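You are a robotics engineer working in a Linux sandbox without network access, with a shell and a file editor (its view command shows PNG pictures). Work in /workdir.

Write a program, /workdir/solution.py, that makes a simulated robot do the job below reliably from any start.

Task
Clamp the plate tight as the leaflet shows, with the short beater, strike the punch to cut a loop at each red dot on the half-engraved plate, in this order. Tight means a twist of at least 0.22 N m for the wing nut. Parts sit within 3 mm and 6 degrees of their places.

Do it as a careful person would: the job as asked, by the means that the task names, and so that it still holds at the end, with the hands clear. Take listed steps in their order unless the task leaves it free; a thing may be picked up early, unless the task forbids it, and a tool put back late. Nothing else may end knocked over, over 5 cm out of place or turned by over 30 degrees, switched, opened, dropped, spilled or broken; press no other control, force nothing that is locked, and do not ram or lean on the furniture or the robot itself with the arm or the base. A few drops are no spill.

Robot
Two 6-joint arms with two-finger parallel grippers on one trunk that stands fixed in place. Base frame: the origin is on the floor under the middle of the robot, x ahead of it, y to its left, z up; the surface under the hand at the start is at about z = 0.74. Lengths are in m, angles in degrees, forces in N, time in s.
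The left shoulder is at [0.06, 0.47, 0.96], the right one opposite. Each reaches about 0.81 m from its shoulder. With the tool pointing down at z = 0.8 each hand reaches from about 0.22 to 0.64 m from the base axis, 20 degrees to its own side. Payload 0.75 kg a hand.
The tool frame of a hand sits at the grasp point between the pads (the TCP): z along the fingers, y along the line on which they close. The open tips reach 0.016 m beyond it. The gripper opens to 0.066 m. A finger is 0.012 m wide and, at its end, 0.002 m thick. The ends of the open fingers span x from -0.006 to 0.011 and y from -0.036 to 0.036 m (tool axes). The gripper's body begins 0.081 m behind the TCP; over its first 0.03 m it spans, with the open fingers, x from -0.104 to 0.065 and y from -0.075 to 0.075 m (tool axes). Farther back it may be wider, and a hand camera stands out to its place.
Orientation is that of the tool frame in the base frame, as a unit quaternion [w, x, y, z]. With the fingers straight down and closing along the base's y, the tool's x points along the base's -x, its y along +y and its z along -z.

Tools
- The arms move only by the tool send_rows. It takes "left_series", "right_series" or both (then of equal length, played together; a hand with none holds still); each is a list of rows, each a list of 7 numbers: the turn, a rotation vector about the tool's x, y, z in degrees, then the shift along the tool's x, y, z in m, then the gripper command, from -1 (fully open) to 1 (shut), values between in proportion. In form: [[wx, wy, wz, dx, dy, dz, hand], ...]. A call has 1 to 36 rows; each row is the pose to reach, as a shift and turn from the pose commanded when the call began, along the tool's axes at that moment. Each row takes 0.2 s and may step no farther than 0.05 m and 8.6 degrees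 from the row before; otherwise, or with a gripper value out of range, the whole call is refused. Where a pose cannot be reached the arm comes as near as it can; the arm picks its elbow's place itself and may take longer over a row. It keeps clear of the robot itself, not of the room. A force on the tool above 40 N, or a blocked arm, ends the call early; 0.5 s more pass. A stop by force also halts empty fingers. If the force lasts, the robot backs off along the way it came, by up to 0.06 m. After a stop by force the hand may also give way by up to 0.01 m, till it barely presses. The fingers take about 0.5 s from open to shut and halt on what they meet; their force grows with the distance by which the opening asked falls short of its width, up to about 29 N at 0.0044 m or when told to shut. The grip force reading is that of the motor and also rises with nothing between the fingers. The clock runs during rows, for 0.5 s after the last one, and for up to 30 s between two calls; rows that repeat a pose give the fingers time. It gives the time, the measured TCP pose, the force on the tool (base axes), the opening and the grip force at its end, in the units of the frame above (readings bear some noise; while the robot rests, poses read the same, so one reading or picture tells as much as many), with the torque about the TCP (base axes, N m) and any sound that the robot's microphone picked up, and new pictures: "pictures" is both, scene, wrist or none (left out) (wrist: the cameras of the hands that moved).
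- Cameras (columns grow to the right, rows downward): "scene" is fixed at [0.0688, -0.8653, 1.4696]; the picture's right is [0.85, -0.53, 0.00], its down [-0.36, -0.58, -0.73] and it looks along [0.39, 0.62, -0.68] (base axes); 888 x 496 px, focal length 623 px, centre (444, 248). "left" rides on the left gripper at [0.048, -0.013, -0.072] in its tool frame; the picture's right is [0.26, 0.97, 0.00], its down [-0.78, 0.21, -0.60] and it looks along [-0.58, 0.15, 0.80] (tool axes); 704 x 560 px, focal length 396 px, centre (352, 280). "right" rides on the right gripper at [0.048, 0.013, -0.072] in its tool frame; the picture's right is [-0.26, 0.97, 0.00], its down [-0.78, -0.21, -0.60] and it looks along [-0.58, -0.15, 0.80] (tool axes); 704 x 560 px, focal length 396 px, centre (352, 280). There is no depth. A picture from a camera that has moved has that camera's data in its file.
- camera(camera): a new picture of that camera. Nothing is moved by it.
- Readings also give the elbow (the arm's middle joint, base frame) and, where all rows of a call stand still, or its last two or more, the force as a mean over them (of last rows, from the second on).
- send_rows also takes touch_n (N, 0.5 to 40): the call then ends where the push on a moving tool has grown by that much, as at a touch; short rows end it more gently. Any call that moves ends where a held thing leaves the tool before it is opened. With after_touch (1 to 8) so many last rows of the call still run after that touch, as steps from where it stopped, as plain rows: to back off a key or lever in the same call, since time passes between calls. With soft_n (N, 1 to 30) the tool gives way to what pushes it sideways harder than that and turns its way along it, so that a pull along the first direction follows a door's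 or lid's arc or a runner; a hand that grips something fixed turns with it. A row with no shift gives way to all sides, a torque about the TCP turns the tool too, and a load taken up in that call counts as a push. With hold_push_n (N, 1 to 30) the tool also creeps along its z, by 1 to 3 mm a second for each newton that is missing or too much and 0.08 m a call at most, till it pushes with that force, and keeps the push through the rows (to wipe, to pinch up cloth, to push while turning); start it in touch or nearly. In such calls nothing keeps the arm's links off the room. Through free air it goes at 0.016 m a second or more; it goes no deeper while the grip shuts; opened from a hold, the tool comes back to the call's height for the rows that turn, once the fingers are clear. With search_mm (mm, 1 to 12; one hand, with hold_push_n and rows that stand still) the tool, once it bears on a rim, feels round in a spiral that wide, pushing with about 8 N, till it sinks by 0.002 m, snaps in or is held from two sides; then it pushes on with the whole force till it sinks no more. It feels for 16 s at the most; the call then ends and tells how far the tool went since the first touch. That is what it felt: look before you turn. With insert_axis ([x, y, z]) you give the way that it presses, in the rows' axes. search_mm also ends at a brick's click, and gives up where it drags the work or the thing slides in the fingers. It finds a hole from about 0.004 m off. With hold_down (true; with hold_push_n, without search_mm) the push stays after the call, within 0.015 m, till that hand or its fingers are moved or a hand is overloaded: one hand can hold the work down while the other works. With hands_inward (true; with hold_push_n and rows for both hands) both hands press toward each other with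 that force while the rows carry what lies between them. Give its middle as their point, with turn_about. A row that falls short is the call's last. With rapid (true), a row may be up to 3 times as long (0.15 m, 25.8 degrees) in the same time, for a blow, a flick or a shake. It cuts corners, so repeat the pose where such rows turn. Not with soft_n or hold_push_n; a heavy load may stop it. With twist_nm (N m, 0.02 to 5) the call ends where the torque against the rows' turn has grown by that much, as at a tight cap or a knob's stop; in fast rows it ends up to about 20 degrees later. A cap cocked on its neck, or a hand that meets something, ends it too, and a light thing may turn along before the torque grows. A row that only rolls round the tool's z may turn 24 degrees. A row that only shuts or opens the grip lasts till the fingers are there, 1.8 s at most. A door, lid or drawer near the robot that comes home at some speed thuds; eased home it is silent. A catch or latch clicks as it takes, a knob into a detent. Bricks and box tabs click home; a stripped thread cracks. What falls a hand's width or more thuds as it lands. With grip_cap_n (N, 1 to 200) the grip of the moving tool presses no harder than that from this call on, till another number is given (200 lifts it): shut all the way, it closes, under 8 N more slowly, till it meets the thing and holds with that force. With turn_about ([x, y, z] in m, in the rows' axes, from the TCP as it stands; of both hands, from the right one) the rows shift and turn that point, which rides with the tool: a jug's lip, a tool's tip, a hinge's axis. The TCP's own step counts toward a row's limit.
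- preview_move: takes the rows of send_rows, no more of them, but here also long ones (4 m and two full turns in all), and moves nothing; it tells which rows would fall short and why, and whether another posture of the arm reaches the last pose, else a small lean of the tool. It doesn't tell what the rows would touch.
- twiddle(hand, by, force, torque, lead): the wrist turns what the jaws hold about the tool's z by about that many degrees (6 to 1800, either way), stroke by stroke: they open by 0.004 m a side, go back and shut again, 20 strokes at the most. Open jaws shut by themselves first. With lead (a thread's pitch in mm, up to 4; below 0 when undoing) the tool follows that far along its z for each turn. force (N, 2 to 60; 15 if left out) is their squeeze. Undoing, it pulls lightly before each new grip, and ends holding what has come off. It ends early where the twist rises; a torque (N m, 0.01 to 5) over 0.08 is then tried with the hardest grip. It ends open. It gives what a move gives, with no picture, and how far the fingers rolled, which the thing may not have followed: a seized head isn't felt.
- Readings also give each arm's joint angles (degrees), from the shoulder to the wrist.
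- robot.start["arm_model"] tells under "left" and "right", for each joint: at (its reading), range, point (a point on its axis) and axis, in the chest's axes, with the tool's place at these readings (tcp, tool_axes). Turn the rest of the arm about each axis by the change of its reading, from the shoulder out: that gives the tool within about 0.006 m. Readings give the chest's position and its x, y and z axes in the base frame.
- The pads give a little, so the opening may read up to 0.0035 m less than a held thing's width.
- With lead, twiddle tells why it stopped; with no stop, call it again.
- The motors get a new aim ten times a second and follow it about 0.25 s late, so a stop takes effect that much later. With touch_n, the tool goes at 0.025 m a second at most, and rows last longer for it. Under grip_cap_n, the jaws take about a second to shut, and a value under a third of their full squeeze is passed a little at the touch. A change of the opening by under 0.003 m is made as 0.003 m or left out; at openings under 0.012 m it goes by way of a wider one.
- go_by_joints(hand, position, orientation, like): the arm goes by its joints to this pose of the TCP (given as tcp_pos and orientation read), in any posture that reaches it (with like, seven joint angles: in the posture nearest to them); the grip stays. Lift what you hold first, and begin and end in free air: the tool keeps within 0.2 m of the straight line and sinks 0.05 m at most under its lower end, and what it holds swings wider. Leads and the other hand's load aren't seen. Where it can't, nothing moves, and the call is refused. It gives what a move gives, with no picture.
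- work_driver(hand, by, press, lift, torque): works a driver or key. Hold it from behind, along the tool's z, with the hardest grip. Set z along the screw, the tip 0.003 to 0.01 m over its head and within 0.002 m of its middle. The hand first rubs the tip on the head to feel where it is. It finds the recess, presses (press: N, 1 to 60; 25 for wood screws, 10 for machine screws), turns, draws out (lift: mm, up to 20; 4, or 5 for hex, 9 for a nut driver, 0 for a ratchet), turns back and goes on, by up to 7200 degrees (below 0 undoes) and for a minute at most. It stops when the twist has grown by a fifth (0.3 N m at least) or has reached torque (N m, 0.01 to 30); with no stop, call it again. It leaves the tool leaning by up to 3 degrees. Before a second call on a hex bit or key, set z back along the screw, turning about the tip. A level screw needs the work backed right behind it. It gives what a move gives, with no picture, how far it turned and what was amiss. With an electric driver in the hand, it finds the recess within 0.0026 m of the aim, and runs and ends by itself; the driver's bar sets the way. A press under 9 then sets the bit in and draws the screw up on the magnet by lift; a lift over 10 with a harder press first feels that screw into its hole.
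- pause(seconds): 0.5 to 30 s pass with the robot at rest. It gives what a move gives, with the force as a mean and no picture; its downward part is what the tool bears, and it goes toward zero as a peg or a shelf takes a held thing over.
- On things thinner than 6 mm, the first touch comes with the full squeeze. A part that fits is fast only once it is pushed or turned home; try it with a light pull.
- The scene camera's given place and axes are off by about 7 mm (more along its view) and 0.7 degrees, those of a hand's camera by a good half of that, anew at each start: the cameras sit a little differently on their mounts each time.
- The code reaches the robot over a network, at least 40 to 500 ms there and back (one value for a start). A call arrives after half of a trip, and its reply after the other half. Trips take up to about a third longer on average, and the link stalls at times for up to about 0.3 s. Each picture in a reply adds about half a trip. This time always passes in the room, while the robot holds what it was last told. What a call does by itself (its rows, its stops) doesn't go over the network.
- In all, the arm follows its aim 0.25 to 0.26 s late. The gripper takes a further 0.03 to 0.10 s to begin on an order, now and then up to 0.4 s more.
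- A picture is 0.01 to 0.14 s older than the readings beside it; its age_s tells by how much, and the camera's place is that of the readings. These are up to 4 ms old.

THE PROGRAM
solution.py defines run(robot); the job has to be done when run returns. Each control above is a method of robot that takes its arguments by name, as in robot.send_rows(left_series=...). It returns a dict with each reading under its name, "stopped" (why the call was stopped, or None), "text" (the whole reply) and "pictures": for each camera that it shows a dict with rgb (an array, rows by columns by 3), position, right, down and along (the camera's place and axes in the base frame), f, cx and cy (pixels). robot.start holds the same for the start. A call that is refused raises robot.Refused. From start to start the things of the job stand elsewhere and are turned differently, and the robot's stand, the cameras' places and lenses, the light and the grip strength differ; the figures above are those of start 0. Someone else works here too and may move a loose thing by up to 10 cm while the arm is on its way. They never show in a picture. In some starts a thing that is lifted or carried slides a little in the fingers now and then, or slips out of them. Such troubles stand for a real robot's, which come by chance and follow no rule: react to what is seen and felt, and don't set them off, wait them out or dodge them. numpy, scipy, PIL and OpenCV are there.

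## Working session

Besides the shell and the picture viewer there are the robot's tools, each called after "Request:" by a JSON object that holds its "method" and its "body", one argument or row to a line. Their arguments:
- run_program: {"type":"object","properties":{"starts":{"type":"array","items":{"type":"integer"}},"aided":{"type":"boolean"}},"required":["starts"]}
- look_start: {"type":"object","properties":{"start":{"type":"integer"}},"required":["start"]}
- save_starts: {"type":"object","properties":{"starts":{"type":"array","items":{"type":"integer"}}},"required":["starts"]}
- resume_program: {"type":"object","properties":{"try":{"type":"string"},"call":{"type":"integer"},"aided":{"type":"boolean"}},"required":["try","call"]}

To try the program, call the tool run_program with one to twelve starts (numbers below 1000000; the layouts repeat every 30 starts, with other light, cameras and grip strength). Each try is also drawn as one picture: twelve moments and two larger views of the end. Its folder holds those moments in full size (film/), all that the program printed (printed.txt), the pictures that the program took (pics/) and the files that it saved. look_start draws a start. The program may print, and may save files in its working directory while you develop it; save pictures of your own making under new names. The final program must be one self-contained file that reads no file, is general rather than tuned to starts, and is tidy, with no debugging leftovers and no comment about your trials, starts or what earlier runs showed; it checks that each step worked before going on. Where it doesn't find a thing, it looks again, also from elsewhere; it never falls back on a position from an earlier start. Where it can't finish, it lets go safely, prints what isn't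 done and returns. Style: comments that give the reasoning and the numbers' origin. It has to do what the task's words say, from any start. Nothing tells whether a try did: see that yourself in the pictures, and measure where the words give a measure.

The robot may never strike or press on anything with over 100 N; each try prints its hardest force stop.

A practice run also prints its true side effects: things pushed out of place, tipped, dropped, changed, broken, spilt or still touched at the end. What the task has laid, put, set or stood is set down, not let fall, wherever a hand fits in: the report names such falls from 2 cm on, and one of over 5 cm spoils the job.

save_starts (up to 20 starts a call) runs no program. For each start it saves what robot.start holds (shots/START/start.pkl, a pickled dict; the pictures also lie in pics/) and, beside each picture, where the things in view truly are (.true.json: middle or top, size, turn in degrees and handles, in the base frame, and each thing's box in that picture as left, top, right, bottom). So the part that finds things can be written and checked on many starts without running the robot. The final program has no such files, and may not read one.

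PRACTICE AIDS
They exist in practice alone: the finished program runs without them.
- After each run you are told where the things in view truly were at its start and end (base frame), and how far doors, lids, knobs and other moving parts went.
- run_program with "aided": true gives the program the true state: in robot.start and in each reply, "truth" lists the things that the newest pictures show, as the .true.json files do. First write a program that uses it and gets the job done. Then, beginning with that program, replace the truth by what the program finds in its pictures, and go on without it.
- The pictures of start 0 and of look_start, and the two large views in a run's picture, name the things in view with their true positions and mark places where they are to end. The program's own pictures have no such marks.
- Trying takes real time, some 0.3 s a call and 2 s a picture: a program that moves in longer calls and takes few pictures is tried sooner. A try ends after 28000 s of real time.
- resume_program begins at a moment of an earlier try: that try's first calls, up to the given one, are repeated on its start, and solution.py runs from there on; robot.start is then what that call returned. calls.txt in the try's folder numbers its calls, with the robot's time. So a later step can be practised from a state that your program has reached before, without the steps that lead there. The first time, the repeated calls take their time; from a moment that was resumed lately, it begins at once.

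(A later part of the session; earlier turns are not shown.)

```bash
cd /workdir && cat src/75_handle.py src/78_build.py
```

```text
# ----------------------------------------------------------------------------------------------
# Taking and putting. The hand's camera sees both the part and its place, so what is corrected
# is the gap between the two, in which the arm's own errors cancel.
# ----------------------------------------------------------------------------------------------

def imagined(arm, tool, opening):
    """The view that a hand's camera would have from a tool pose; only its geometry is of use."""
    view = copy.copy(arm.view)
    view.tool, view.camera, view.opening = tool, tool @ arm.mount, opening
    return view


def lookout(shop, arm, thing, tool, terrain):
    """A posture a little back from and over a tool pose, with a good view of a thing."""
    best, best_score = None, -np.inf
    opening = arm.opening if arm.hold else MAX_OPENING
    skin = hand_skin(arm, opening)
    others, top = shop.solids(thing.middle, thing), apply(thing.pose, thing.shape.corners)[:, 2].max()
    # A hand that lies nearly level with its camera underneath has to bow to see the table.
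    for bow in (0, 25, 45):
        for back, up in itertools.product((0, 0.025, 0.05, 0.08), (0.02, 0.04, 0.07, 0.1, 0.13)):
            q = posture(arm.side, shift(up * EZ) @ tool @ shift(0, 0, -back) @ turn(1, bow), ik(arm.side, tool))
            T = fk(arm.side, q)
            # The hand stays above the thing's top, in case it has been moved under it.
            if terrain.gap(terrain.wide, T[None], skin)[0] > 4 * MM and apply(T, skin)[:, 2].min() > top + 3 * MM:
                view = imagined(arm, T, opening)
                points = apply(thing.pose, outline(view, thing.shape, thing.pose, 12)[0])
                score = (view.inside(view.project(points), 15) & ~view.hidden(points, others)).mean() - 2 * (back + up)
                if score > best_score:
                    best, best_score = q, score
        if best_score > 0.4:
            break
    if best is None:
        raise Failed(f"there is no room to look at the {thing.name}")
    return best


def refit(shop, views, thing, stray=6, reaches=(22, 14, 8, 5, 3, 3)):
    """Fits a thing that stands on a level top to new views of it."""
    spin = 0.01 if thing.round else stray
    lean = 3 if thing.name == "punch" else 0.5  # it has that much play in its stand
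    return fit_shape(views, thing.shape, thing.pose, freedom([stray, stray, 1.5], [lean, lean, spin]),
                     reaches, shop.solids(thing.middle, thing))


class Hold:
    """A thing in a hand. `grip` is the tool's pose in the thing's frame."""

    def __init__(self, shop, arm, thing, kind, grip):
        self.shop, self.arm, self.thing, self.kind, self.grip = shop, arm, thing, kind, grip
        self.skin = np.concatenate([cover(solid, 8 * MM) for solid in thing.shape.solids])
        self.origin, self.taken = thing.pose, arm.tool      # where it was taken, and the hand's pose then
        self.settled = grip                     # the grip since the thing was last seen to shift

    @property
    def pose(self):
        return self.arm.tool @ inv(self.grip)

    @property
    def load(self):
        """Points of the thing in the tool's frame."""
        return apply(inv(self.grip), self.skin)

    @property
    def firm(self):
        """Whether the thing still keeps the fingers apart; the pads give by up to 3.5 mm."""
        return self.arm.opening > self.kind.width * 0.6 - 2 * MM

    def check(self):
        if not self.firm:
            raise Lost(f"the {self.thing.name} is not in the hand")

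    def measure(self, view, pivots=(4, 8, 12, 17, 22)):
        """Sees how the thing sits in the fingers: it can slide along the pads and pivot between them.

        Every picture shows it from the same side, so the fits start from the same grip; one after
        the other they would creep along the line of sight.
        """
        self.check()
        starts = itertools.chain(
            [view.tool @ inv(self.settled), view.tool @ inv(self.grip)],
            (view.tool @ turn(1, sign * a) @ inv(self.grip) for a in pivots for sign in (-1, 1)),
            (shift(-slide * MM * EZ) @ view.tool @ inv(self.grip) for slide in (5, 10)))
        # The fit turns the thing about its own origin, so the pivot between the pads is moved there.
        A = np.eye(6)
        A[:3, 3:] = np.cross(np.eye(3), pos(view.tool - view.tool @ inv(self.grip))).T
        prior, fits = A.T @ freedom(*self.kind.play, view.tool) @ A, []
        for start in starts:
            fits.append(fit_shape([view], self.kind.held_shape, start, prior, (24, 16, 10, 6, 4, 3, 3)))
            if fits[-1].match > 0.7:
                break
        # Only a clearly better fit is believed over the one that stays near the last grip.
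        fit = max(fits, key=lambda fit: fit.match + 0.15 * (fit is fits[0]))
        if fit.match > 0.45:
            self.grip = inv(fit.pose) @ view.tool
            if fit is not fits[0]:
                self.settled = self.grip
        return fit

    def carry(self, pose):
        """Takes the thing to a pose in free air."""
        goal = posture(self.arm.side, pose @ self.grip, self.arm.q, pos(inv(self.grip)))
        self.shop.travel(self.arm, goal)
        self.check()

    def line_up(self, pose, height, tolerance=0.6 * MM):
        return self.arm.line_up(pose @ self.grip, height, pos(inv(self.grip)), tolerance)

    def above(self, pose):
        """How far the thing is over a pose, where the fingers hold it."""
        return self.arm.tool[2, 3] - (pose @ self.grip)[2, 3]

    def release(self, rise=0.04):
        arm = self.arm
        self.thing.pose = self.pose
        arm.load = 0.0
        arm.relax()
        arm.set_grip(self.kind.loose)
        arm.hold = None
        arm.rise(rise)


def approach(shop, arm, thing, tool, opening, views=()):
    """Brings a hand just over a tool pose at a thing, after a last look at it. Gives that pose as it
    has to be now, or None if the thing is so far off that the plan is upset."""
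    terrain = shop.terrain()
    arm.open_to(MAX_OPENING)
    shop.travel(arm, lookout(shop, arm, thing, tool, terrain), terrain)
    view = arm.look()
    fit = refit(shop, [view, *views], thing)
    dbg("take", thing, view, fit)
    if fit.match < 0.45:
        raise Moved(thing)
    change, thing.pose = fit.pose @ inv(thing.pose), fit.pose
    if np.linalg.norm(pos(change @ tool) - pos(tool)) > 7 * MM or abs(heading(change[:3, 0])) > 8:
        return None
    tool = change @ tool
    above, hover = shift(0.03 * EZ) @ tool, arm.dipped(posture(arm.side, tool, arm.q), -7 * MM)
    arm.open_to(opening)
    arm.follow(arm.line(arm.tool, above) + arm.line(above, fk(arm.side, hover)), 0.012)
    return tool


def take(shop, thing, move, lift=0.03, views=()):
    """Takes a thing as planned. If it does not lie as the plan had it, this gives None."""
    arm, kind = shop.arms[move.side], move.kind
    thing.pose = move.start
    tool = approach(shop, arm, thing, move.start @ move.grip, kind.wide, views)
    if tool is None:
        return None
    # Where the fingers' ends have to be just over the ground, they feel for it.
    ground = shop.terrain(thing)
    gap = ground.gap(ground.tight, tool[None], finger_points(kind.width))[0]
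    for attempt in range(3):
        arm.descend(arm.line_up(tool, 7 * MM, tolerance=1.2 * MM), (gap + 2 * MM) * (gap < 3 * MM))
        miss = np.linalg.norm(pos(arm.tool) - pos(tool) + EZ * gap * (gap < 3 * MM))
        dbg("at", untwist(arm.tool @ inv(tool))[3:] * 57, (pos(arm.tool) - pos(tool)) * 1e3, gap * 1e3)
        if miss < (3 + attempt) * MM:
            break
    else:
        raise Lost(f"the fingers do not get round the {thing.name}")
    arm.set_grip(0)
    arm.hold = Hold(shop, arm, thing, kind, inv(thing.pose) @ arm.tool)
    dbg("width", arm.opening)
    arm.hold.check()
    arm.load = kind.mass
    arm.rise(lift, 0.01)
    dbg("lifted", thing, gravity_torque(arm.side, arm.q, arm.load)[1], gravity_torque(arm.side, arm.q, 0)[1], (arm.motors - arm.command_q)[1:3], arm.force)
    arm.hold.check()
    return arm.hold


def rake(shop, thing, sweep):
    """Sweeps a part along the table with the fingers; it may turn or tumble on the way."""
    arm = shop.arms[sweep.side]
    tool = approach(shop, arm, thing, sweep.tool, RAKE_OPENING)
    if tool is not None:
        arm.descend(arm.line_up(tool, 7 * MM, tolerance=1.5 * MM))
        dbg("hooked", (pos(arm.tool) - pos(tool)) * 1e3, arm.force, arm.look())
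        arm.ease(arm.line(tool, shift(sweep.way) @ tool, 0.01), 0.005)
        dbg("raked", (pos(arm.tool) - pos(tool) - sweep.way) * 1e3, arm.force, arm.look())
        arm.rise(0.04)
        thing.pose = shift(sweep.move) @ thing.pose
        shop.find_again(thing)


def set_down(hold, pose, settle=np.eye(4)):
    """Puts a thing down on a level top; `settle` is how it will move once it is let go."""
    arm, thing = hold.arm, hold.thing
    hold.carry(shift(0.02 * EZ) @ pose)
    if hold.kind.exact:
        view = arm.look()
        fit = hold.measure(view)
        dbg("held", hold.thing, view, fit)
    arm.descend(hold.line_up(pose, 8 * MM, 3 * MM), 2.5 * MM)
    dbg("down", hold.above(pose) * 1e3)
    hold.release()
    thing.pose = shift((pos(thing.pose) - pos(pose)) * [1, 1, 0]) @ settle @ pose
    if not hold.kind.exact:
        hold.shop.find_again(thing)


def put_back(hold):
    """Puts a thing down with the hand as it took it, however it may have turned in the fingers since."""
    pose = hold.taken @ inv(hold.grip)
    low, ground = (apply(T, hold.thing.shape.corners)[:, 2].min() for T in (pose, hold.origin))
    set_down(hold, shift(max(ground - low, 0) * EZ) @ pose)


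def align(hold, goal, entry):
    """Brings a thing just over its place (block frame) by sight. Gives that place as this arm sees it,
    and the posture in which the thing enters it."""
    shop, arm, thing = hold.shop, hold.arm, hold.thing
    site, spread = shop.block, inv(freedom([2.5] * 3, [0.5] * 3))
    hold.carry(shift((entry + 0.03) * EZ) @ site @ goal)
    for k in range(4):
        view = arm.look()
        held = hold.measure(view)
        others = shop.solids(hold.pose[:3, 3], thing, block=False) + [(s, hold.pose) for s in thing.shape.solids]
        fit = fit_shape([view], BLOCK_CLOSE, site, inv(spread), (12, 8, 5, 3, 3), others)
        if fit.match > 0.45:
            site, spread = fit.pose, inv(fit.information)
        spread = spread + inv(freedom([0.4] * 3, [0.1] * 3))
        before = arm.q
        landing = hold.line_up(shift(max(entry - MM, 0) * EZ) @ site @ goal, (7 if entry else 11) * MM)
        dbg("align", thing, view, held, fit, pos(inv(shop.block) @ site) * 1e3, pos(inv(hold.grip)) * 1e3)
        if k and abs(arm.q - before).max() < 0.6:
            break
    return site @ goal, landing


def press_to(hold, seat, depth):
    """Pushes a thing down till it is no more than `depth` over its seat, feeling round if it catches."""
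    arm, radius = hold.arm, 1.5 * MM
    for _ in range(8):
        before = hold.above(seat)
        dbg("press", before * 1e3, depth * 1e3, hold.arm.force, (pos(hold.pose) - pos(seat))[:2] * 1e3)
        if before < depth or radius > 5 * MM:
            break
        arm.stir(radius)
        sunk = before - hold.above(seat)
        if sunk < 0.2 * MM:
            radius += MM
        elif hold.above(seat) > depth:          # it is on its way in, and the push is kept up
            arm.ease([arm.dipped(arm.aim, sunk + 0.5 * MM)], 0.003)
    return hold.above(seat) < depth


def insert(hold, goal, entry):
    """Puts a thing into its place; `entry` is the height over that at which it could catch on a rim."""
    arm = hold.arm
    # What the camera judges worst is how far away the thing is, so later tries are made nearer and farther.
    for farther in np.array([0, 0, 1.5, -1.5, 3, -3]) * MM:
        ahead = inv(hold.shop.block)[:3, :3] @ unit(pos(hold.pose - arm.tool @ arm.mount) * [1, 1, 0])
        seat, landing = align(hold, shift(farther * ahead) @ goal, entry)
        # 5 mm of overtravel press with 5 to 15 N, depending on the arm's reach.
        arm.descend(landing, np.clip(entry, 2.5 * MM, 5 * MM))
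        entered = not entry or press_to(hold, seat, max(entry - 2.8 * MM, 2.2 * MM))
        # A nut slides the last bit by itself; more pushing would only cock it in the fingers.
        enough = (4.2 if hold.thing.name == "nut" else 1.2) * MM
        while entry and entered and hold.above(seat) > enough:
            before = hold.above(seat)
            down = min(before + 3 * MM, 8 * MM)
            arm.drive(arm.q, arm.line(arm.tool, shift(0, 0, -down) @ arm.tool, 0.004), 0.003)
            entered = press_to(hold, seat, max(before - 2 * MM, 2.8 * MM, enough))
            if before < 3.5 * MM:
                break
        if entered:
            dbg("seat", hold.above(seat) * 1e3, arm.force)
            return hold.release()
        arm.rise(entry + 0.01 - hold.above(seat), 0.006)
        hold.settled = hold.grip
        if angle_between(hold.grip[:3, 2], (inv(hold.origin) @ hold.taken)[:3, 2]) > 12:
            break                               # it has turned so far that a new grip is better
    raise Lost(f"the {hold.thing.name} does not go into its place")


# What else a strap or a nut can do on its stud: swing round, or sit cocked on the tip.
ON_A_STUD = [*turn(2, [20, -20, 40, -40, 60, -60, 90]),
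             *(shift(6 * MM * EZ) @ turn(axis, a) for a in (15, -15, 30, -30) for axis in (0, 1))]


def inspect(shop, arm, thing, play, near=True):
    """Sees how a thing sits on the block, by fitting both to the same views; gives its pose there.

    `play`: mm by which its place lets it stray sideways; `near`: whether the hand is over it already.
    """
    arm.open_to(MAX_OPENING)
    pose, seen = thing.pose, 0
    prior = freedom([play, play, 3], [3, 3, 0.01 if thing.round else 5])
    for swing in [None] * near + [0, 60, -60]:
        for view in [arm.look()] if swing is None else shop.peek(arm, thing.middle, 0.2, swing, 10):
            site = fit_shape([view], BLOCK_CLOSE, shop.block, freedom([2] * 3, [0.4] * 3), (10, 7, 5, 3, 3),
                             shop.solids(thing.middle, block=False))
            error = site.pose @ inv(shop.block) if site.match > 0.4 else np.eye(4)
            fits = []
            for guess in [np.eye(4)] + ON_A_STUD * (thing.name in ("strap", "nut") and not seen):
                fits.append(fit_shape([view], thing.shape, error @ pose @ guess, prior, (14, 9, 6, 4, 3, 3),
                                      shop.solids(thing.middle, thing)))
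                if fits[-1].match > 0.65:
                    break
            fit = max(fits, key=lambda fit: fit.match + 0.1 * (fit is fits[0]))
            spread = np.sqrt(np.diag(inv(fit.information)))
            dbg("inspect", thing, view, fit, site, spread * ([1e3] * 3 + [57] * 3))
            if fit.match > 0.45:
                pose, prior, seen = inv(error) @ fit.pose, fit.information, seen + 1
                if spread[:3].max() < 1.1 * MM and spread[5] < np.radians(2):
                    thing.pose = pose
                    return inv(shop.block) @ pose
    if seen < 2:
        raise Lost(f"the {thing.name} is not seen in its place")
    thing.pose = pose
    return inv(shop.block) @ pose


# ----------------------------------------------------------------------------------------------
# Putting the clamp together
# ----------------------------------------------------------------------------------------------

def get_clear(shop, trouble):
    """After a stop or a slip: lifts the hands that are down at work. Gives the things that are missing."""
    note("trouble:", trouble)
    dbg("TROUBLE", trouble)
    dropped = [trouble.thing] if isinstance(trouble, Moved) else []
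    for arm in shop.arms.values():
        with contextlib.suppress(Lost, Stopped):
            arm.send([arm.command] * 3)         # the fingers get time to shut on nothing
        if arm.hold and not arm.hold.firm:
            dropped.append(arm.hold.thing)
            arm.hold.thing.pose = arm.hold.pose
            arm.hold, arm.load = None, 0.0
            dbg("dropped", dropped[-1], arm.look(), pos(dropped[-1].pose), tru(shop, arm, dropped[-1].name))
        if arm.tool[2, 3] < TABLE + 0.2 and arm is not shop.waiting:
            with contextlib.suppress(Lost, Stopped):
                arm.rise(0.04)
    return dropped


def recover(shop, thing, trouble, place=None):
    """Gets back to empty hands, and to knowing where a thing is. It may have got into its place after all."""
    for attempt in range(3):
        get_clear(shop, trouble)
        try:
            for arm in shop.arms.values():
                if arm.hold:
                    put_back(arm.hold)
            if place and np.linalg.norm((thing.middle - pos(shop.block @ place.pose))[:2]) < 0.02:
                last, poses = thing.pose, shop.block @ place.pose @ KINDS[thing.name].alike
                thing.pose = poses[np.argmin(angle_between(poses[:, :3, 0], last[:3, 0]))]
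                with contextlib.suppress(Lost):
                    return place.claim(thing, inspect(shop, shop.nearest_arm(thing.middle), thing, 3, False))
            return shop.find_again(thing)
        except (Lost, Stopped) as again:
            trouble = again
    raise Failed(f"trouble with a {thing.name}: {trouble}")


def start_station(shop, thing, terrain):
    kind = KINDS[thing.name]
    return Station(kind, thing.pose, terrain, (kind.width, kind.wide))


def fetch(shop, thing):
    """Brings a part that is too far or too cramped to an easier spot, or else a part that is in its way."""
    neighbours = [t for t in shop.things if t.name in SMALL_PARTS and not t.placed and t is not thing]
    for part in [thing] + [t for t in neighbours if np.linalg.norm(t.middle - thing.middle) < 0.12]:
        kind, terrain = KINDS[part.name], shop.terrain(part)
        move = plan_fetch(kind, part.pose, terrain, shop.terrain(), shop.block, shop.rng)
        sweep = not move and plan_rake(kind, part.pose, terrain, shop.block, shop.rng)
        if move or sweep:
            if move: dbg("fetch", part, move.kind.exact, move.side, move.cost, pos(move.start), pos(move.end))
            else: dbg("rake", part, sweep.side, sweep.cost, pos(part.pose) * 1e3, sweep.way * 1e3, angle_between(sweep.tool[:3, 2], -EZ), (pos(sweep.tool @ shift(FINGER_END))[2] - TABLE) * 1e3)
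            try:
                if sweep:
                    rake(shop, part, sweep)
                elif hold := take(shop, part, move):
                    set_down(hold, move.end, move.settle)
            except (Lost, Stopped) as trouble:
                recover(shop, part, trouble)
            return True
    return False


def fetch_early(shop, places):
    """Fetches the parts that the finished clamp would shut off, while the block is still bare."""
    clamp = [(KINDS[place.name].shape, shop.block @ place.pose) for place in places]
    for thing in [t for t in shop.things if t.name in SMALL_PARTS]:
        for attempt in range(8):
            if start_station(shop, thing, Terrain(shop.standing(thing) + clamp)).least < 3 or not fetch(shop, thing):
                break


def goal_station(shop, place, thing):
    kind, (poses, slack) = KINDS[place.name], place.choices()
    for aim in (1, 0):                          # parts are put by sight, and may brush a stud if need be
        goal = Station(kind, shop.block @ poses, Terrain(shop.standing(thing), aim), (kind.width, kind.loose), slack)
        if np.isfinite(goal.least):
            return goal
    raise Failed(f"no hand reaches the place of a {place.name}")


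def fit_part(shop, place):
    """Brings a part into its place and sees that it sits there."""
    kind = KINDS[place.name]
    spare = [t for t in shop.things if t.name == place.name and not t.placed]
    goal = goal_station(shop, place, spare[0])
    starts = [start_station(shop, t, shop.terrain(t)) for t in spare]
    thing = spare[np.argmin([min(Move(kind, start, goal).cost, start.least + 10) for start in starts])]
    for attempt in range(14):
        try:
            terrain = shop.terrain(thing)
            start = start_station(shop, thing, terrain)
            move = np.isfinite(start.least) and plan_move(kind, start, goal_station(shop, place, thing), terrain, shop.block, shop.rng)
            if not move:
                if not fetch(shop, thing):
                    shop.find_again(thing)      # it may not lie quite as it seemed
                continue
            dbg("plan", thing, move.side, move.settle is None, move.cost, move.total, move.searched,
                int(angle_between((move.start @ move.grip)[:3, 2], -EZ)), int(angle_between((move.end @ move.grip)[:3, 2], -EZ)))
            hold = take(shop, thing, move)
            if hold and move.settle is not None:
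                set_down(hold, move.end, move.settle)
            elif hold:
                end = inv(shop.block) @ move.end
                insert(hold, end, place.entry + place.pose[2, 3] - end[2, 3])
                thing.pose = shift(0, 0, place.pose[2, 3] - end[2, 3]) @ move.end
                place.claim(thing, inspect(shop, hold.arm, thing, 0.8 if place.entry else 3))
        except (Lost, Stopped) as trouble:
            recover(shop, thing, trouble, place)
        if thing.placed:
            return
    raise Failed(f"a {place.name} could not be brought into its place")
```

```bash
cd /workdir && cat src/20_shapes.py src/40_arm.py
```

```text
# ----------------------------------------------------------------------------------------------
# Shapes. Each thing is a few convex solids; they give its outline in a picture, what it hides
# and what a hand must keep clear of. Sizes are in mm, measured with the hand cameras.
# ----------------------------------------------------------------------------------------------

class Solid:
    def __init__(self, corners, contrast=None):
        """`contrast`: how it differs from its surroundings in (lightness, redness, yellowness)."""
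        hull = ConvexHull(np.asarray(corners, float) * MM)
        self.corners = hull.points[np.sort(hull.vertices)]
        self.planes = hull.equations[np.unique(hull.equations.round(5), axis=0, return_index=True)[1]]
        self.contrast = contrast

    def depth(self, points):
        """Distance outside the solid (too small near its edges, which is the safe side)."""
        return (points @ self.planes[:, :3].T + self.planes[:, 3]).max(-1)

    def roof(self, T, x, y):
        """Height of the solid's top over these places when it stands at T; zero beside it."""
        n = self.planes[:, :3] @ T[:3, :3].T
        n[abs(n[:, 2]) < 1e-6, 2] = 1e-6
        z = (n @ pos(T) - self.planes[:, 3] - x[..., None] * n[:, 0] - y[..., None] * n[:, 1]) / n[:, 2]
        top = z[..., n[:, 2] > 0].min(-1)
        return np.where(top >= z[..., n[:, 2] < 0].max(-1), top, 0)

    def hides(self, eye, points, margin):
        """Whether the solid, grown by a margin, lies between the eye and each point."""
        start = self.planes[:, :3] @ eye + self.planes[:, 3] - margin
        slope = (points - eye) @ self.planes[:, :3].T
        t = -start / np.where(abs(slope) < 1e-9, 1e-9, slope)
        enters = np.where(slope < -1e-9, t, 0).max(1)
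        leaves = np.where(slope >= -1e-9, t, 1).min(1)
        return enters < np.minimum(leaves, 1)


def circle(radius, z, at=(0, 0), n=48):
    a = np.arange(n) * 2 * np.pi / n
    return np.c_[at[0] + radius * np.cos(a), at[1] + radius * np.sin(a), np.full(n, z)]


def lathe(profile, at=(0, 0), n=48):
    """Corners of a round solid from (radius, height) pairs."""
    return np.concatenate([circle(r, z, at, n) for r, z in profile])


def box(x, y, z):
    return np.array([(a, b, c) for a in x for b in y for c in z], float)


class Rim:
    """A circular edge that is not on the outline: round a hole, or where two faces meet.

    `half` says where it shows, on the side "near" to the eye, "far" from it or "all" round;
    `facing` is the way (up 1, down -1) from which it can be seen at all.
    """

    def __init__(self, radius, z, half, contrast=None, at=(0, 0), facing=1):
        self.radius, self.half, self.contrast, self.facing = radius * MM, half, contrast, facing
        self.centre = np.array([at[0], at[1], z]) * MM


class Shape:
    def __init__(self, solids, rims=(), outlined=None, hollow=None, blur=1.2):
        """`outlined`: the solids whose outline is looked for; `hollow`: radius and floor of a hole;
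        `blur`: pixels by which an edge may lie off the outline."""
        self.solids, self.rims, self.hollow, self.blur = list(solids), list(rims), hollow, blur
        self.outlined = self.solids if outlined is None else list(outlined)
        self.corners = np.concatenate([s.corners for s in self.solids])
        self.middle = (self.corners.min(0) + self.corners.max(0)) / 2
        self.radius = np.linalg.norm(self.corners - self.middle, axis=1).max()

    def plain(self, blur):
        """The shape for views in which its colour is lost in shade or glare: any edge will do."""
        return Shape([Solid(solid.corners / MM) for solid in self.solids], blur=blur)


def cover(solid, step):
    """Points on a solid's surface, about `step` apart, its corners among them."""
    found = []
    for a, b, c in solid.corners[ConvexHull(solid.corners).simplices]:
        n = int(max(np.linalg.norm([a - b, b - c, c - a], axis=1)) / step * 1.5) + 1
        u, v = np.nonzero(np.add.outer(np.arange(n + 1), np.arange(n + 1)) <= n)
        found.append(a + np.outer(u / n, b - a) + np.outer(v / n, c - a))
    found = np.concatenate(found)
    return np.r_[solid.corners, found[np.unique(np.floor(found / step), axis=0, return_index=True)[1]]]


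# Contrasts of the materials against the grey table and the brown block.
GOLD, BLUE, BROWN, PALE = (0.25, 0, 0.8), (0, -0.6, -0.6), (0, 1.5, 0), (1, 0, 0)
STEEL_ON_WOOD, TEAL = (0.15, -1.2, 0), (0, -1, 0)

# The block's frame is at the middle of its top, with x towards the stud farthest from the robot.
BLOCK_HEIGHT, BLOCK_RADIUS = 30, 151.4
STUD_CIRCLE, STUD_HEIGHT, SOCKET_CIRCLE, SOCKET_HEIGHT, SCREW_CIRCLE = 108, 68.4, 135, 9.5, 125
STATIONS = (0, 120, -120)


def polar(radius, degrees):
    return radius * np.array([np.cos(np.radians(degrees)), np.sin(np.radians(degrees))])


def block_shape(stud_contrast):
    slab = Solid(lathe([(BLOCK_RADIUS, -BLOCK_HEIGHT), (BLOCK_RADIUS, -1)], n=72))
    seen = [Solid(lathe([(53.4, 0), (53.4, 4.7)], n=72), PALE)]
    dark = tuple(-np.array(PALE))
    rims = [Rim(BLOCK_RADIUS, -1, "far", BROWN), Rim(25.5, 5.3, "near", dark), Rim(25.5, 0, "far", dark)]
    for a in STATIONS:
        seen.append(Solid(lathe([(12.6, 0), (12.6, SOCKET_HEIGHT)], polar(SOCKET_CIRCLE, a)), (0.4, 0, 0.6)))
        seen.append(Solid(lathe([(3.85, 0), (3.85, STUD_HEIGHT - 1), (2.9, STUD_HEIGHT)],
                                polar(STUD_CIRCLE, a), 24), stud_contrast))
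        rims.append(Rim(5.5, 0.5, "all", (0.5, -1, 0), polar(SCREW_CIRCLE, a + 60)))
    return Shape([slab] + seen, rims, outlined=seen)


BLOCK = block_shape(STEEL_ON_WOOD)
BLOCK_CLOSE = block_shape(None)                 # seen from low down, a stud has anything behind it


def turned_shape(radius, height, chamfer):
    """A steel cylinder. Its colour is the table's, but the top's chamfer always shows."""
    profile = [(radius - chamfer, 0), (radius, chamfer), (radius, height - chamfer), (radius - chamfer, height)]
    return Shape([Solid(lathe(profile))],
                 [Rim(radius, height - chamfer, "near", PALE), Rim(radius, chamfer, "near", PALE, facing=-1)],
                 blur=1.9)


def beater_section(x, half_width, height, radius, inset=0):
    """Corners of a cut across the beater: a box with round edges."""
    return np.concatenate([circle(radius - inset, x, (y, z), 12)[:, [2, 0, 1]]
                           for y in (radius - half_width, half_width - radius) for z in (radius, height - radius)])


# Every part's frame is at the middle of its foot, with z up as it sits in the finished job.
ANVIL = turned_shape(25, 18, 1)
POST = turned_shape(9, 40, 1)
RING = Shape([Solid(lathe([(70.4, 0), (72, 1.6), (72, 16.4), (70.4, 18)], n=72), BROWN)],
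             [Rim(54.5, 16.4, "near", (0, -1.5, 0)), Rim(54.5, 1.6, "far", (0, -1.5, 0))], hollow=(54.5, 0))
DOT_CIRCLE, DOT_ANGLES, PLATE_FLOOR = 52, (154, 180, 206), 9
DOTS = np.array([[*polar(DOT_CIRCLE, a), PLATE_FLOOR] for a in DOT_ANGLES]) * MM
PLATE = Shape([Solid(lathe([(74, 0), (80, 8), (85.5, 26), (84, 28)], n=72))],
              [Rim(85.1, 26.4, "all", (0.7, 0, 0.6)), Rim(82.6, 26.4, "all", (-0.7, 0, -0.3))]
              + [Rim(3, PLATE_FLOOR, "all", (0, 1, -0.5), polar(DOT_CIRCLE, a)) for a in DOT_ANGLES],
              outlined=[], hollow=(77, PLATE_FLOOR))
STRAP = Shape([Solid(box((-34, 34), (-9, 9), (0, 12)), BLUE)],
              [Rim(4.5, 12, "all", (-1, 0, 0)), Rim(4.5, 0, "all", (-1, 0, 0), facing=-1)])
WING_OUTLINE = ((6.8, 2.5), (16.2, 6.4), (20.8, 14), (20.2, 21.7), (19.2, 24.2), (15.9, 25.5), (12, 24.6), (6.9, 11))
NUT = Shape([Solid(lathe([(9.7, 0), (7.8, 10.8)], n=32), GOLD)]
            + [Solid([(s * x, y, z) for x, z in WING_OUTLINE for y in (-2.3, 2.3)], GOLD) for s in (1, -1)])
BEATER = Shape([Solid(np.concatenate([beater_section(*s) for s in sections]), BROWN) for sections in (
    ((125, 27.3, 44.3, 10, 5.5), (123.3, 27.3, 44.3, 10, 1.7), (119, 27.3, 44.3, 10), (68, 26.5, 43.3, 10),
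     (-64, 15.9, 31, 7.5)),
    ((-63, 15.9, 31, 7.5), (-122, 15.8, 28.5, 7.5), (-125, 15.8, 28.5, 7.5, 2)))], blur=2)
PUNCH = Shape([Solid(lathe([(1, 10), (3.7, 21), (4.7, 30), (5.45, 46), (6.7, 97)], n=24), TEAL),
               Solid(lathe([(6.7, 97), (8.1, 113), (8.2, 117), (6.2, 119.3), (3, 120)], n=24)),
               Solid(lathe([(0.3, 0), (1, 10)], n=24))], blur=1.6)
STAND = Shape([Solid(lathe([(30, 0), (32, 2), (32, 40), (30, 42)]), (0, 0.6, 0.8))])
PUNCH_IN_STAND = 6 * MM                         # the floor of the stand's hole
LEAFLET = Shape([Solid([(x, y, z) for y in (-210, 210) for x, z in ((0, 0), (0, 8), (110, 265), (193, 0))], PALE)])

# The hand in tool axes. A finger is a wedge that thickens from its tip; it is given for a shut
# hand and moves out by half the opening. The slim one is what the hand's own camera sees of it.
PAD_X, MAX_OPENING = 2.8 * MM, 0.066
FINGER_END = np.array([7.8, 0, 16]) * MM        # the corner on the camera's side, which is the lower one
FINGER = Solid(np.concatenate([box((2.8 - w, 2.8 + w), y, (z,)) for w, y, z in (
    (5, (0, 2), 16), (11, (0, 10), 0), (24, (3.5, 26), -30), (31, (5, 38), -46), (24, (7, 40), -66))]))
SLIM_FINGER = Solid(np.r_[box((-2.0, 7.7), (0, 2.1), (16,)), box((-28.5, 34.2), (7.0,), (-60,)),
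                          box((-18, 23.6), (33.3,), (-60,))], (-1, 0, 0))
FINGER_EDGES = (((16.3, 18.9, -25), (7.9, 2.5, 15)), ((6.7, 0.07, 16), (-1, -0.05, 15.7)),
                ((-2.4, 0.05, 14.7), (-16.3, 3.8, -25)))
HAND_BODY = [Solid(box((-26, 22), (-88, 88), (-93, -64))),                        # rail
             Solid(np.r_[box((20, 66), (-25, 25), (-86, -72)), box((40, 62), (-22, 22), (-64,))]),  # camera
             Solid(np.r_[box((-126, -40), (-38, 38), (-130, -108)), box((-116, -96), (-38, 38), (-88,))]),
             Solid(box((-42, 32), (-36, 36), (-215, -92)))]                        # motor and wrist

# The robot's own deck and turrets (base frame), as near as it lets a hand come to them.
TRUNK = Shape([Solid(box((0, 175), (-700, 700), (700, 833)))]
              + [Solid(lathe([(112, 700), (112, 990)], at[:2] / MM, 24)) for at in SHOULDER.values()])


def both_fingers(opening):
    return [flip @ shift(0, opening / 2, 0) for flip in (np.eye(4), np.diag([1, -1, 1, 1.0]))]


def arm_shapes(side, q, opening):
    """Forearm, hand and fingers as (shape, pose) pairs."""
    frames = links(side, q)
    return ([(Shape([Solid(lathe([(45, 0), (45, 330)], n=8))]), frames[2]), (Shape(HAND_BODY), frames[5])]
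            + [(Shape([FINGER]), frames[5] @ T) for T in both_fingers(opening)])


# ----------------------------------------------------------------------------------------------
# Moving an arm. Plans are in true joint angles; the motors read these less the calibrated
# offsets, and are commanded that much further as their friction will hold them back.
# ----------------------------------------------------------------------------------------------

SHOULDER_JOINT = np.array([0, 1.0, 0, 0, 0, 0])


def quaternion_pose(p, q):
    T = shift(p)
    T[:3, :3] = Rotation.from_quat([*q[1:], q[0]]).as_matrix()
    return T


class Arm:
    def __init__(self, robot, side):
        self.robot, self.side = robot, side
        self.offsets = np.zeros(6)
        self.hold, self.load = None, 0.0        # what is in the hand, and its mass in kg
        self.grip = -1.0
        self.learned = np.zeros((2, 6))         # lag beyond the model, going up and going down
        self.read(robot.start)
        picture = robot.start["pictures"][side]
        camera = shift(picture["position"])
        axes = np.array([picture[k] for k in ("right", "down", "along")]).T
        camera[:3, :3] = Rotation.from_matrix(axes).as_matrix()
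        self.nominal_mount = inv(self.reported) @ camera
        self.mount = self.nominal_mount.copy()
        self.rebase(self.reported, self.motors)

    def rebase(self, command, command_q, adrift=True):
        self.command, self.command_q = command, command_q.copy()
        self.aim = self.q                       # the posture that the command is meant to give
        self.way = np.zeros(6)                  # the way each joint last went
        self.adrift = adrift                    # whether the robot's own command may differ from this one

    # -- readings --

    def read(self, reply):
        self.reply, s = reply, self.side
        self.reported = quaternion_pose(reply[s + "_tcp_pos"], reply[s + "_orientation"])
        self.opening, self.force = reply[s + "_gripper_width"], np.array(reply[s + "_ft_force"])
        self.twist = self.reported[:3, 2] @ reply[s + "_ft_torque"]     # N m about the fingers' axis
        # The angles are rounded to 0.1 degrees, which is 1 mm at the tool; the pose refines them.
        q = np.delete(reply[s + "_joint angles"], 2) * JOINT_SIGN[s]
        T = fk(s, q)
        miss = np.r_[pos(self.reported) - pos(T), untwist(self.reported @ inv(T))[3:]]
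        weight = 1 / np.array([1e-4] * 3 + [1e-3] * 3)
        J = jacobian(s, q) * weight[:, None]
        self.motors = q + np.linalg.solve(J.T @ J + np.eye(6) / 0.05 ** 2, J.T @ (miss * weight))

    @property
    def q(self):
        return self.motors + self.offsets

    @property
    def tool(self):
        return fk(self.side, self.q)

    def look(self):
        """A picture with the arm at rest."""
        self.view = View(self, self.send([self.command], pictures="wrist")["pictures"][self.side])
        return self.view

    # -- commands --

    def call(self, control, **arguments):
        try:
            self.read(control(**arguments))
        except self.robot.Refused as refusal:
            self.adrift = True
            raise Stopped(str(refusal)) from refusal
        if self.reply["stopped"]:
            # After a stop the robot takes a measured pose as its command.
            self.rebase(self.reported, self.motors)
            raise (Lost if "left the tool" in self.reply["stopped"] else Stopped)(self.reply["stopped"])

    def neutral(self, q):
        """The command under which the joints stay at a posture, with their friction to spare both ways."""
        return q - self.offsets - (self.lag(q, np.ones(6)) + self.lag(q, -np.ones(6))) / 2

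    def anchor(self, q):
        """Goes to a posture by an absolute command. Rows count from the robot's last command, which it
        changes without saying to what after a stop or at the end of its reach."""
        command_q = self.neutral(q)
        T = fk(self.side, command_q)
        x, y, z, w = Rotation.from_matrix(T[:3, :3]).as_quat().tolist()
        like = np.insert(q * JOINT_SIGN[self.side], 2, 0).tolist()
        self.call(self.robot.go_by_joints, hand=self.side, position=pos(T).tolist(), orientation=[w, x, y, z], like=like)
        self.rebase(T, command_q, False)

    def send(self, poses, **options):
        """Commands these poses, one a row, in as many calls as it takes."""
        for first in range(0, len(poses), 36):
            batch = poses[first:first + 36]
            steps = untwist(inv(self.command) @ np.array(batch))
            rows = np.c_[np.degrees(steps[:, 3:]), steps[:, :3], np.full(len(batch), self.grip)]
            self.call(self.robot.send_rows, **{self.side + "_series": rows.tolist()}, **options)
            self.command = batch[-1]
        return self.reply

    def lag(self, q, way):
        """Degrees by which each motor comes to rest off its command, going one way or the other.

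        Measured in slow moves through free air; it grows with the torque that a joint bears.
        """
        g = gravity_torque(self.side, q, self.load)
        up = [-0.13, 0.085 * g[1] - 0.4, -0.15, 0.5 * g[3] - 0.15, 0.5 * g[4] - 0.1, -0.1]
        down = [0.15, 0.24 * g[1] + 0.6, 0.15 * g[2], 0.5 * g[3] + 0.15, 0.5 * g[4] + 0.28, 0.1]
        return np.where(way > 0, up + self.learned[0], down + self.learned[1])

    def rows(self, first, last, rapid=False):
        """Poses from one command to the next. A row may step 0.05 m and 8.6 degrees, or 24 if it only
        rolls; a rapid one thrice that."""
        span = untwist(inv(fk(self.side, first)) @ fk(self.side, last))
        most = 8.2 if (last - first)[:5].any() else 23
        share = max(np.linalg.norm(span[:3]) / 0.047, np.degrees(np.linalg.norm(span[3:])) / most)
        return list(fk(self.side, np.linspace(first, last, int(share / (3 if rapid else 1)) + 2)[1:]))

    def drive(self, q, path, speed, hold=1, **options):
        """Commands the way from posture q through others, at so many metres a row at the most."""
        command_q, way, poses = self.command_q, self.way, [self.command]
        for goal in path:
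            change = goal - q
            moves = abs(change) > 0.03          # a third of an encoder step
            way = np.where(moves, np.sign(change), way)
            span = np.linalg.norm(pos(fk(self.side, q)) - pos(fk(self.side, goal)))
            rows, share = np.ceil(max(span / speed, abs(change).max() / speed / 400, 1)), 0.0
            while share < 0.999:
                step = 1 / rows
                if change[1] < -0.03 and not options.get("rapid"):
                    # A shoulder that is asked to lift faster than it can trips the force stop.
                    step = min(step, max(2 * lifting_reserve(self.side, q + change * share, self.load), 0.6) / -change[1])
                share = min(share + step, 1)
                via = q + change * share
                aim = np.where(moves, via - self.offsets - self.lag(via, way), command_q)
                poses += self.rows(command_q, aim, options.get("rapid"))
                command_q = aim
            q = np.where(moves, goal, q)
        self.send(poses[1:] + poses[-1:] * hold, **options)
        self.command_q, self.way, self.aim = command_q, way, q

    def follow(self, path, speed=0.04, **options):
        """Moves through postures in free air."""
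        if self.adrift:
            with contextlib.suppress(Stopped):
                before = self.q
                self.anchor(self.q)
                dbg("anchor", self.q - before)
        leg = path[-1] - ([self.q] + list(path))[-2]
        self.drive(self.q, path, speed, **options)
        self.adrift = np.linalg.norm(pos(self.tool - fk(self.side, self.aim))) > 12 * MM
        if self.adrift: dbg("ADRIFT", self.side, speed, self.q - self.aim, self.q.round())
        # Only slow last legs show the friction; fast ones overshoot.
        if speed <= 0.015 and not self.adrift:
            miss = np.clip(self.q - self.aim, -0.5, 0.5) * (abs(leg) > 0.4) * 0.35
            self.learned = np.clip(self.learned + [miss * (self.way > 0), miss * (self.way < 0)], -0.8, 0.8)

    def ease(self, path, speed=0.004, **options):
        """Slow moves in or near contact. They go on from the last aim and not from the readings,
        so the soft joints give way to what the hand meets."""
        self.drive(self.aim, path, speed, **options)

    def relax(self):
        """Takes the strain off whatever the hand touches: the joints are told to stay where they are."""
        q, command_q = self.q, self.neutral(self.q)
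        self.send(self.rows(self.command_q, command_q))
        self.command_q, self.aim, self.way = command_q, q, np.zeros(6)

    def stir(self, radius):
        """Draws a small circle with waist and wrist, while shoulder and elbow keep their push. The more
        level the hand, the flatter the circle, since the wrist would only bob it up and down."""
        share = np.array([0.3, 0, 0, 1, 1, 0])
        slopes = jacobian(self.side, self.aim)[:3] * share * [[1], [1], [0.7]]
        steer = share[:, None] * np.linalg.pinv(np.r_[slopes, 0.2 * MM * np.eye(6)])[:, :2]
        middle = self.aim
        self.ease([middle + steer @ polar(radius, a) for a in range(0, 361, 45)] + [middle], 0.01)

    def dipped(self, q, depth):
        """The posture in which the shoulder alone has taken the tool down by so much."""
        return q + SHOULDER_JOINT * depth / -jacobian(self.side, q)[2, 1]

    def descend(self, landing, beyond=0.0, speed=0.003):
        """Comes down to a posture by the shoulder, and is told to go `beyond` it. Small steps first
        take up the friction, which varies by several millimetres; the rest is then followed exactly."""
        start, drop = self.tool[2, 3], self.tool[2, 3] - fk(self.side, landing)[2, 3]
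        # The first step starts from the present command, or half a degree short of where the shoulder should give.
        expected = self.lag(self.q, np.ones(6))[1]
        spare = (self.motors - self.command_q)[1] - expected if self.way[1] > 0 else 0.5
        self.aim = self.q - SHOULDER_JOINT * spare
        for _ in range(8):
            self.ease([self.dipped(self.aim, 2.5 * MM)], speed)
            if start - self.tool[2, 3] > MM:
                break
        dbg("descend", _, spare, (self.q - self.aim)[1], (start - self.tool[2, 3]) * 1e3, drop * 1e3)
        self.ease([self.dipped(self.aim, max(drop - start + self.tool[2, 3], 0) + beyond)], speed)
        short = drop - start + self.tool[2, 3]
        if short > 1.5 * MM and not beyond:
            self.ease([self.dipped(self.aim, min(short, 6 * MM))], speed)

    def line_up(self, T, height, point=np.zeros(3), tolerance=0.6 * MM):
        """Gets ready to come down onto a pose by the shoulder alone; gives the posture down there.

        The shoulder moves smoothly, but the other joints stick and then jump by half a degree,
        some 2 mm at the tool. So they are set beforehand: the wrist is drawn back and brought up
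        again till the shoulder's arc takes `point` (tool frame) through its place.
        """
        ideal = posture(self.side, T, self.q, point)
        change = self.dipped(ideal, -height) - self.q
        change *= abs(change) > [0.3, 0.15, 0.7, 2, 2, 2]
        if change.any():
            self.follow([self.q + change], 0.01)

        def askew(q):
            return np.degrees(np.linalg.norm(untwist(fk(self.side, q) @ inv(fk(self.side, ideal)))[3:]))

        for attempt in range(8):
            landing = posture(self.side, T, self.q, point, keep=(0, 2, 3, 4, 5))
            miss = np.linalg.norm(pos((fk(self.side, landing) - T) @ shift(point)))
            better = posture(self.side, T, self.q, point, keep=(0, 2))
            if askew(better) > 2.5:             # the wrist of a level hand cannot make up for the elbow
                better = posture(self.side, T, self.q, point, keep=(0,))
            change = self.dipped(better, -height) - self.q
            if attempt == 7 or (miss < tolerance * (1 + attempt / 6) and (askew(landing) < 1.2 or abs(change[2:]).max() < 1)):
                dbg("line_up", attempt, miss * 1e3, askew(landing))
                return landing
            moves = abs(change) > [1, 0, 0.1, 0.1, 0.1, 0.4]
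            # The shoulder joins in only where the hand would otherwise end up too low.
            moves[1] = change[1] < self.dipped(self.q, -height / 2)[1] - self.q[1]
            self.follow([self.q + (change - [0, 0.5, 0.8, 1.1, 1.1, 1.1]) * moves, self.q + change * moves], 0.008)

    def line(self, start, end, step=0.015, **how):
        """Postures along a straight line between two tool poses, without the first."""
        span = np.r_[pos(end) - pos(start), untwist(end @ inv(start))[3:]]
        n = int(max(np.linalg.norm(span[:3]) / step, np.degrees(np.linalg.norm(span[3:])) / 10)) + 1
        path = [self.q]
        for k in range(1, n + 1):
            path.append(posture(self.side, about(pos(start), twist(span * k / n)) @ start, path[-1], **how))
        return path[1:]

    def rise(self, height, speed=0.012):
        self.follow(self.line(self.tool, shift(height * EZ) @ self.tool, 0.01), speed)

    def open_to(self, opening):
        """Sets the fingers' opening for the moves that follow."""
        self.grip = float(np.clip(1 - 2 * opening / MAX_OPENING, -1, 1))

    def set_grip(self, opening, **options):
        """Opens or shuts the fingers with the arm at rest."""
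        self.open_to(opening)
        self.send([self.command] * 3, **options)
```

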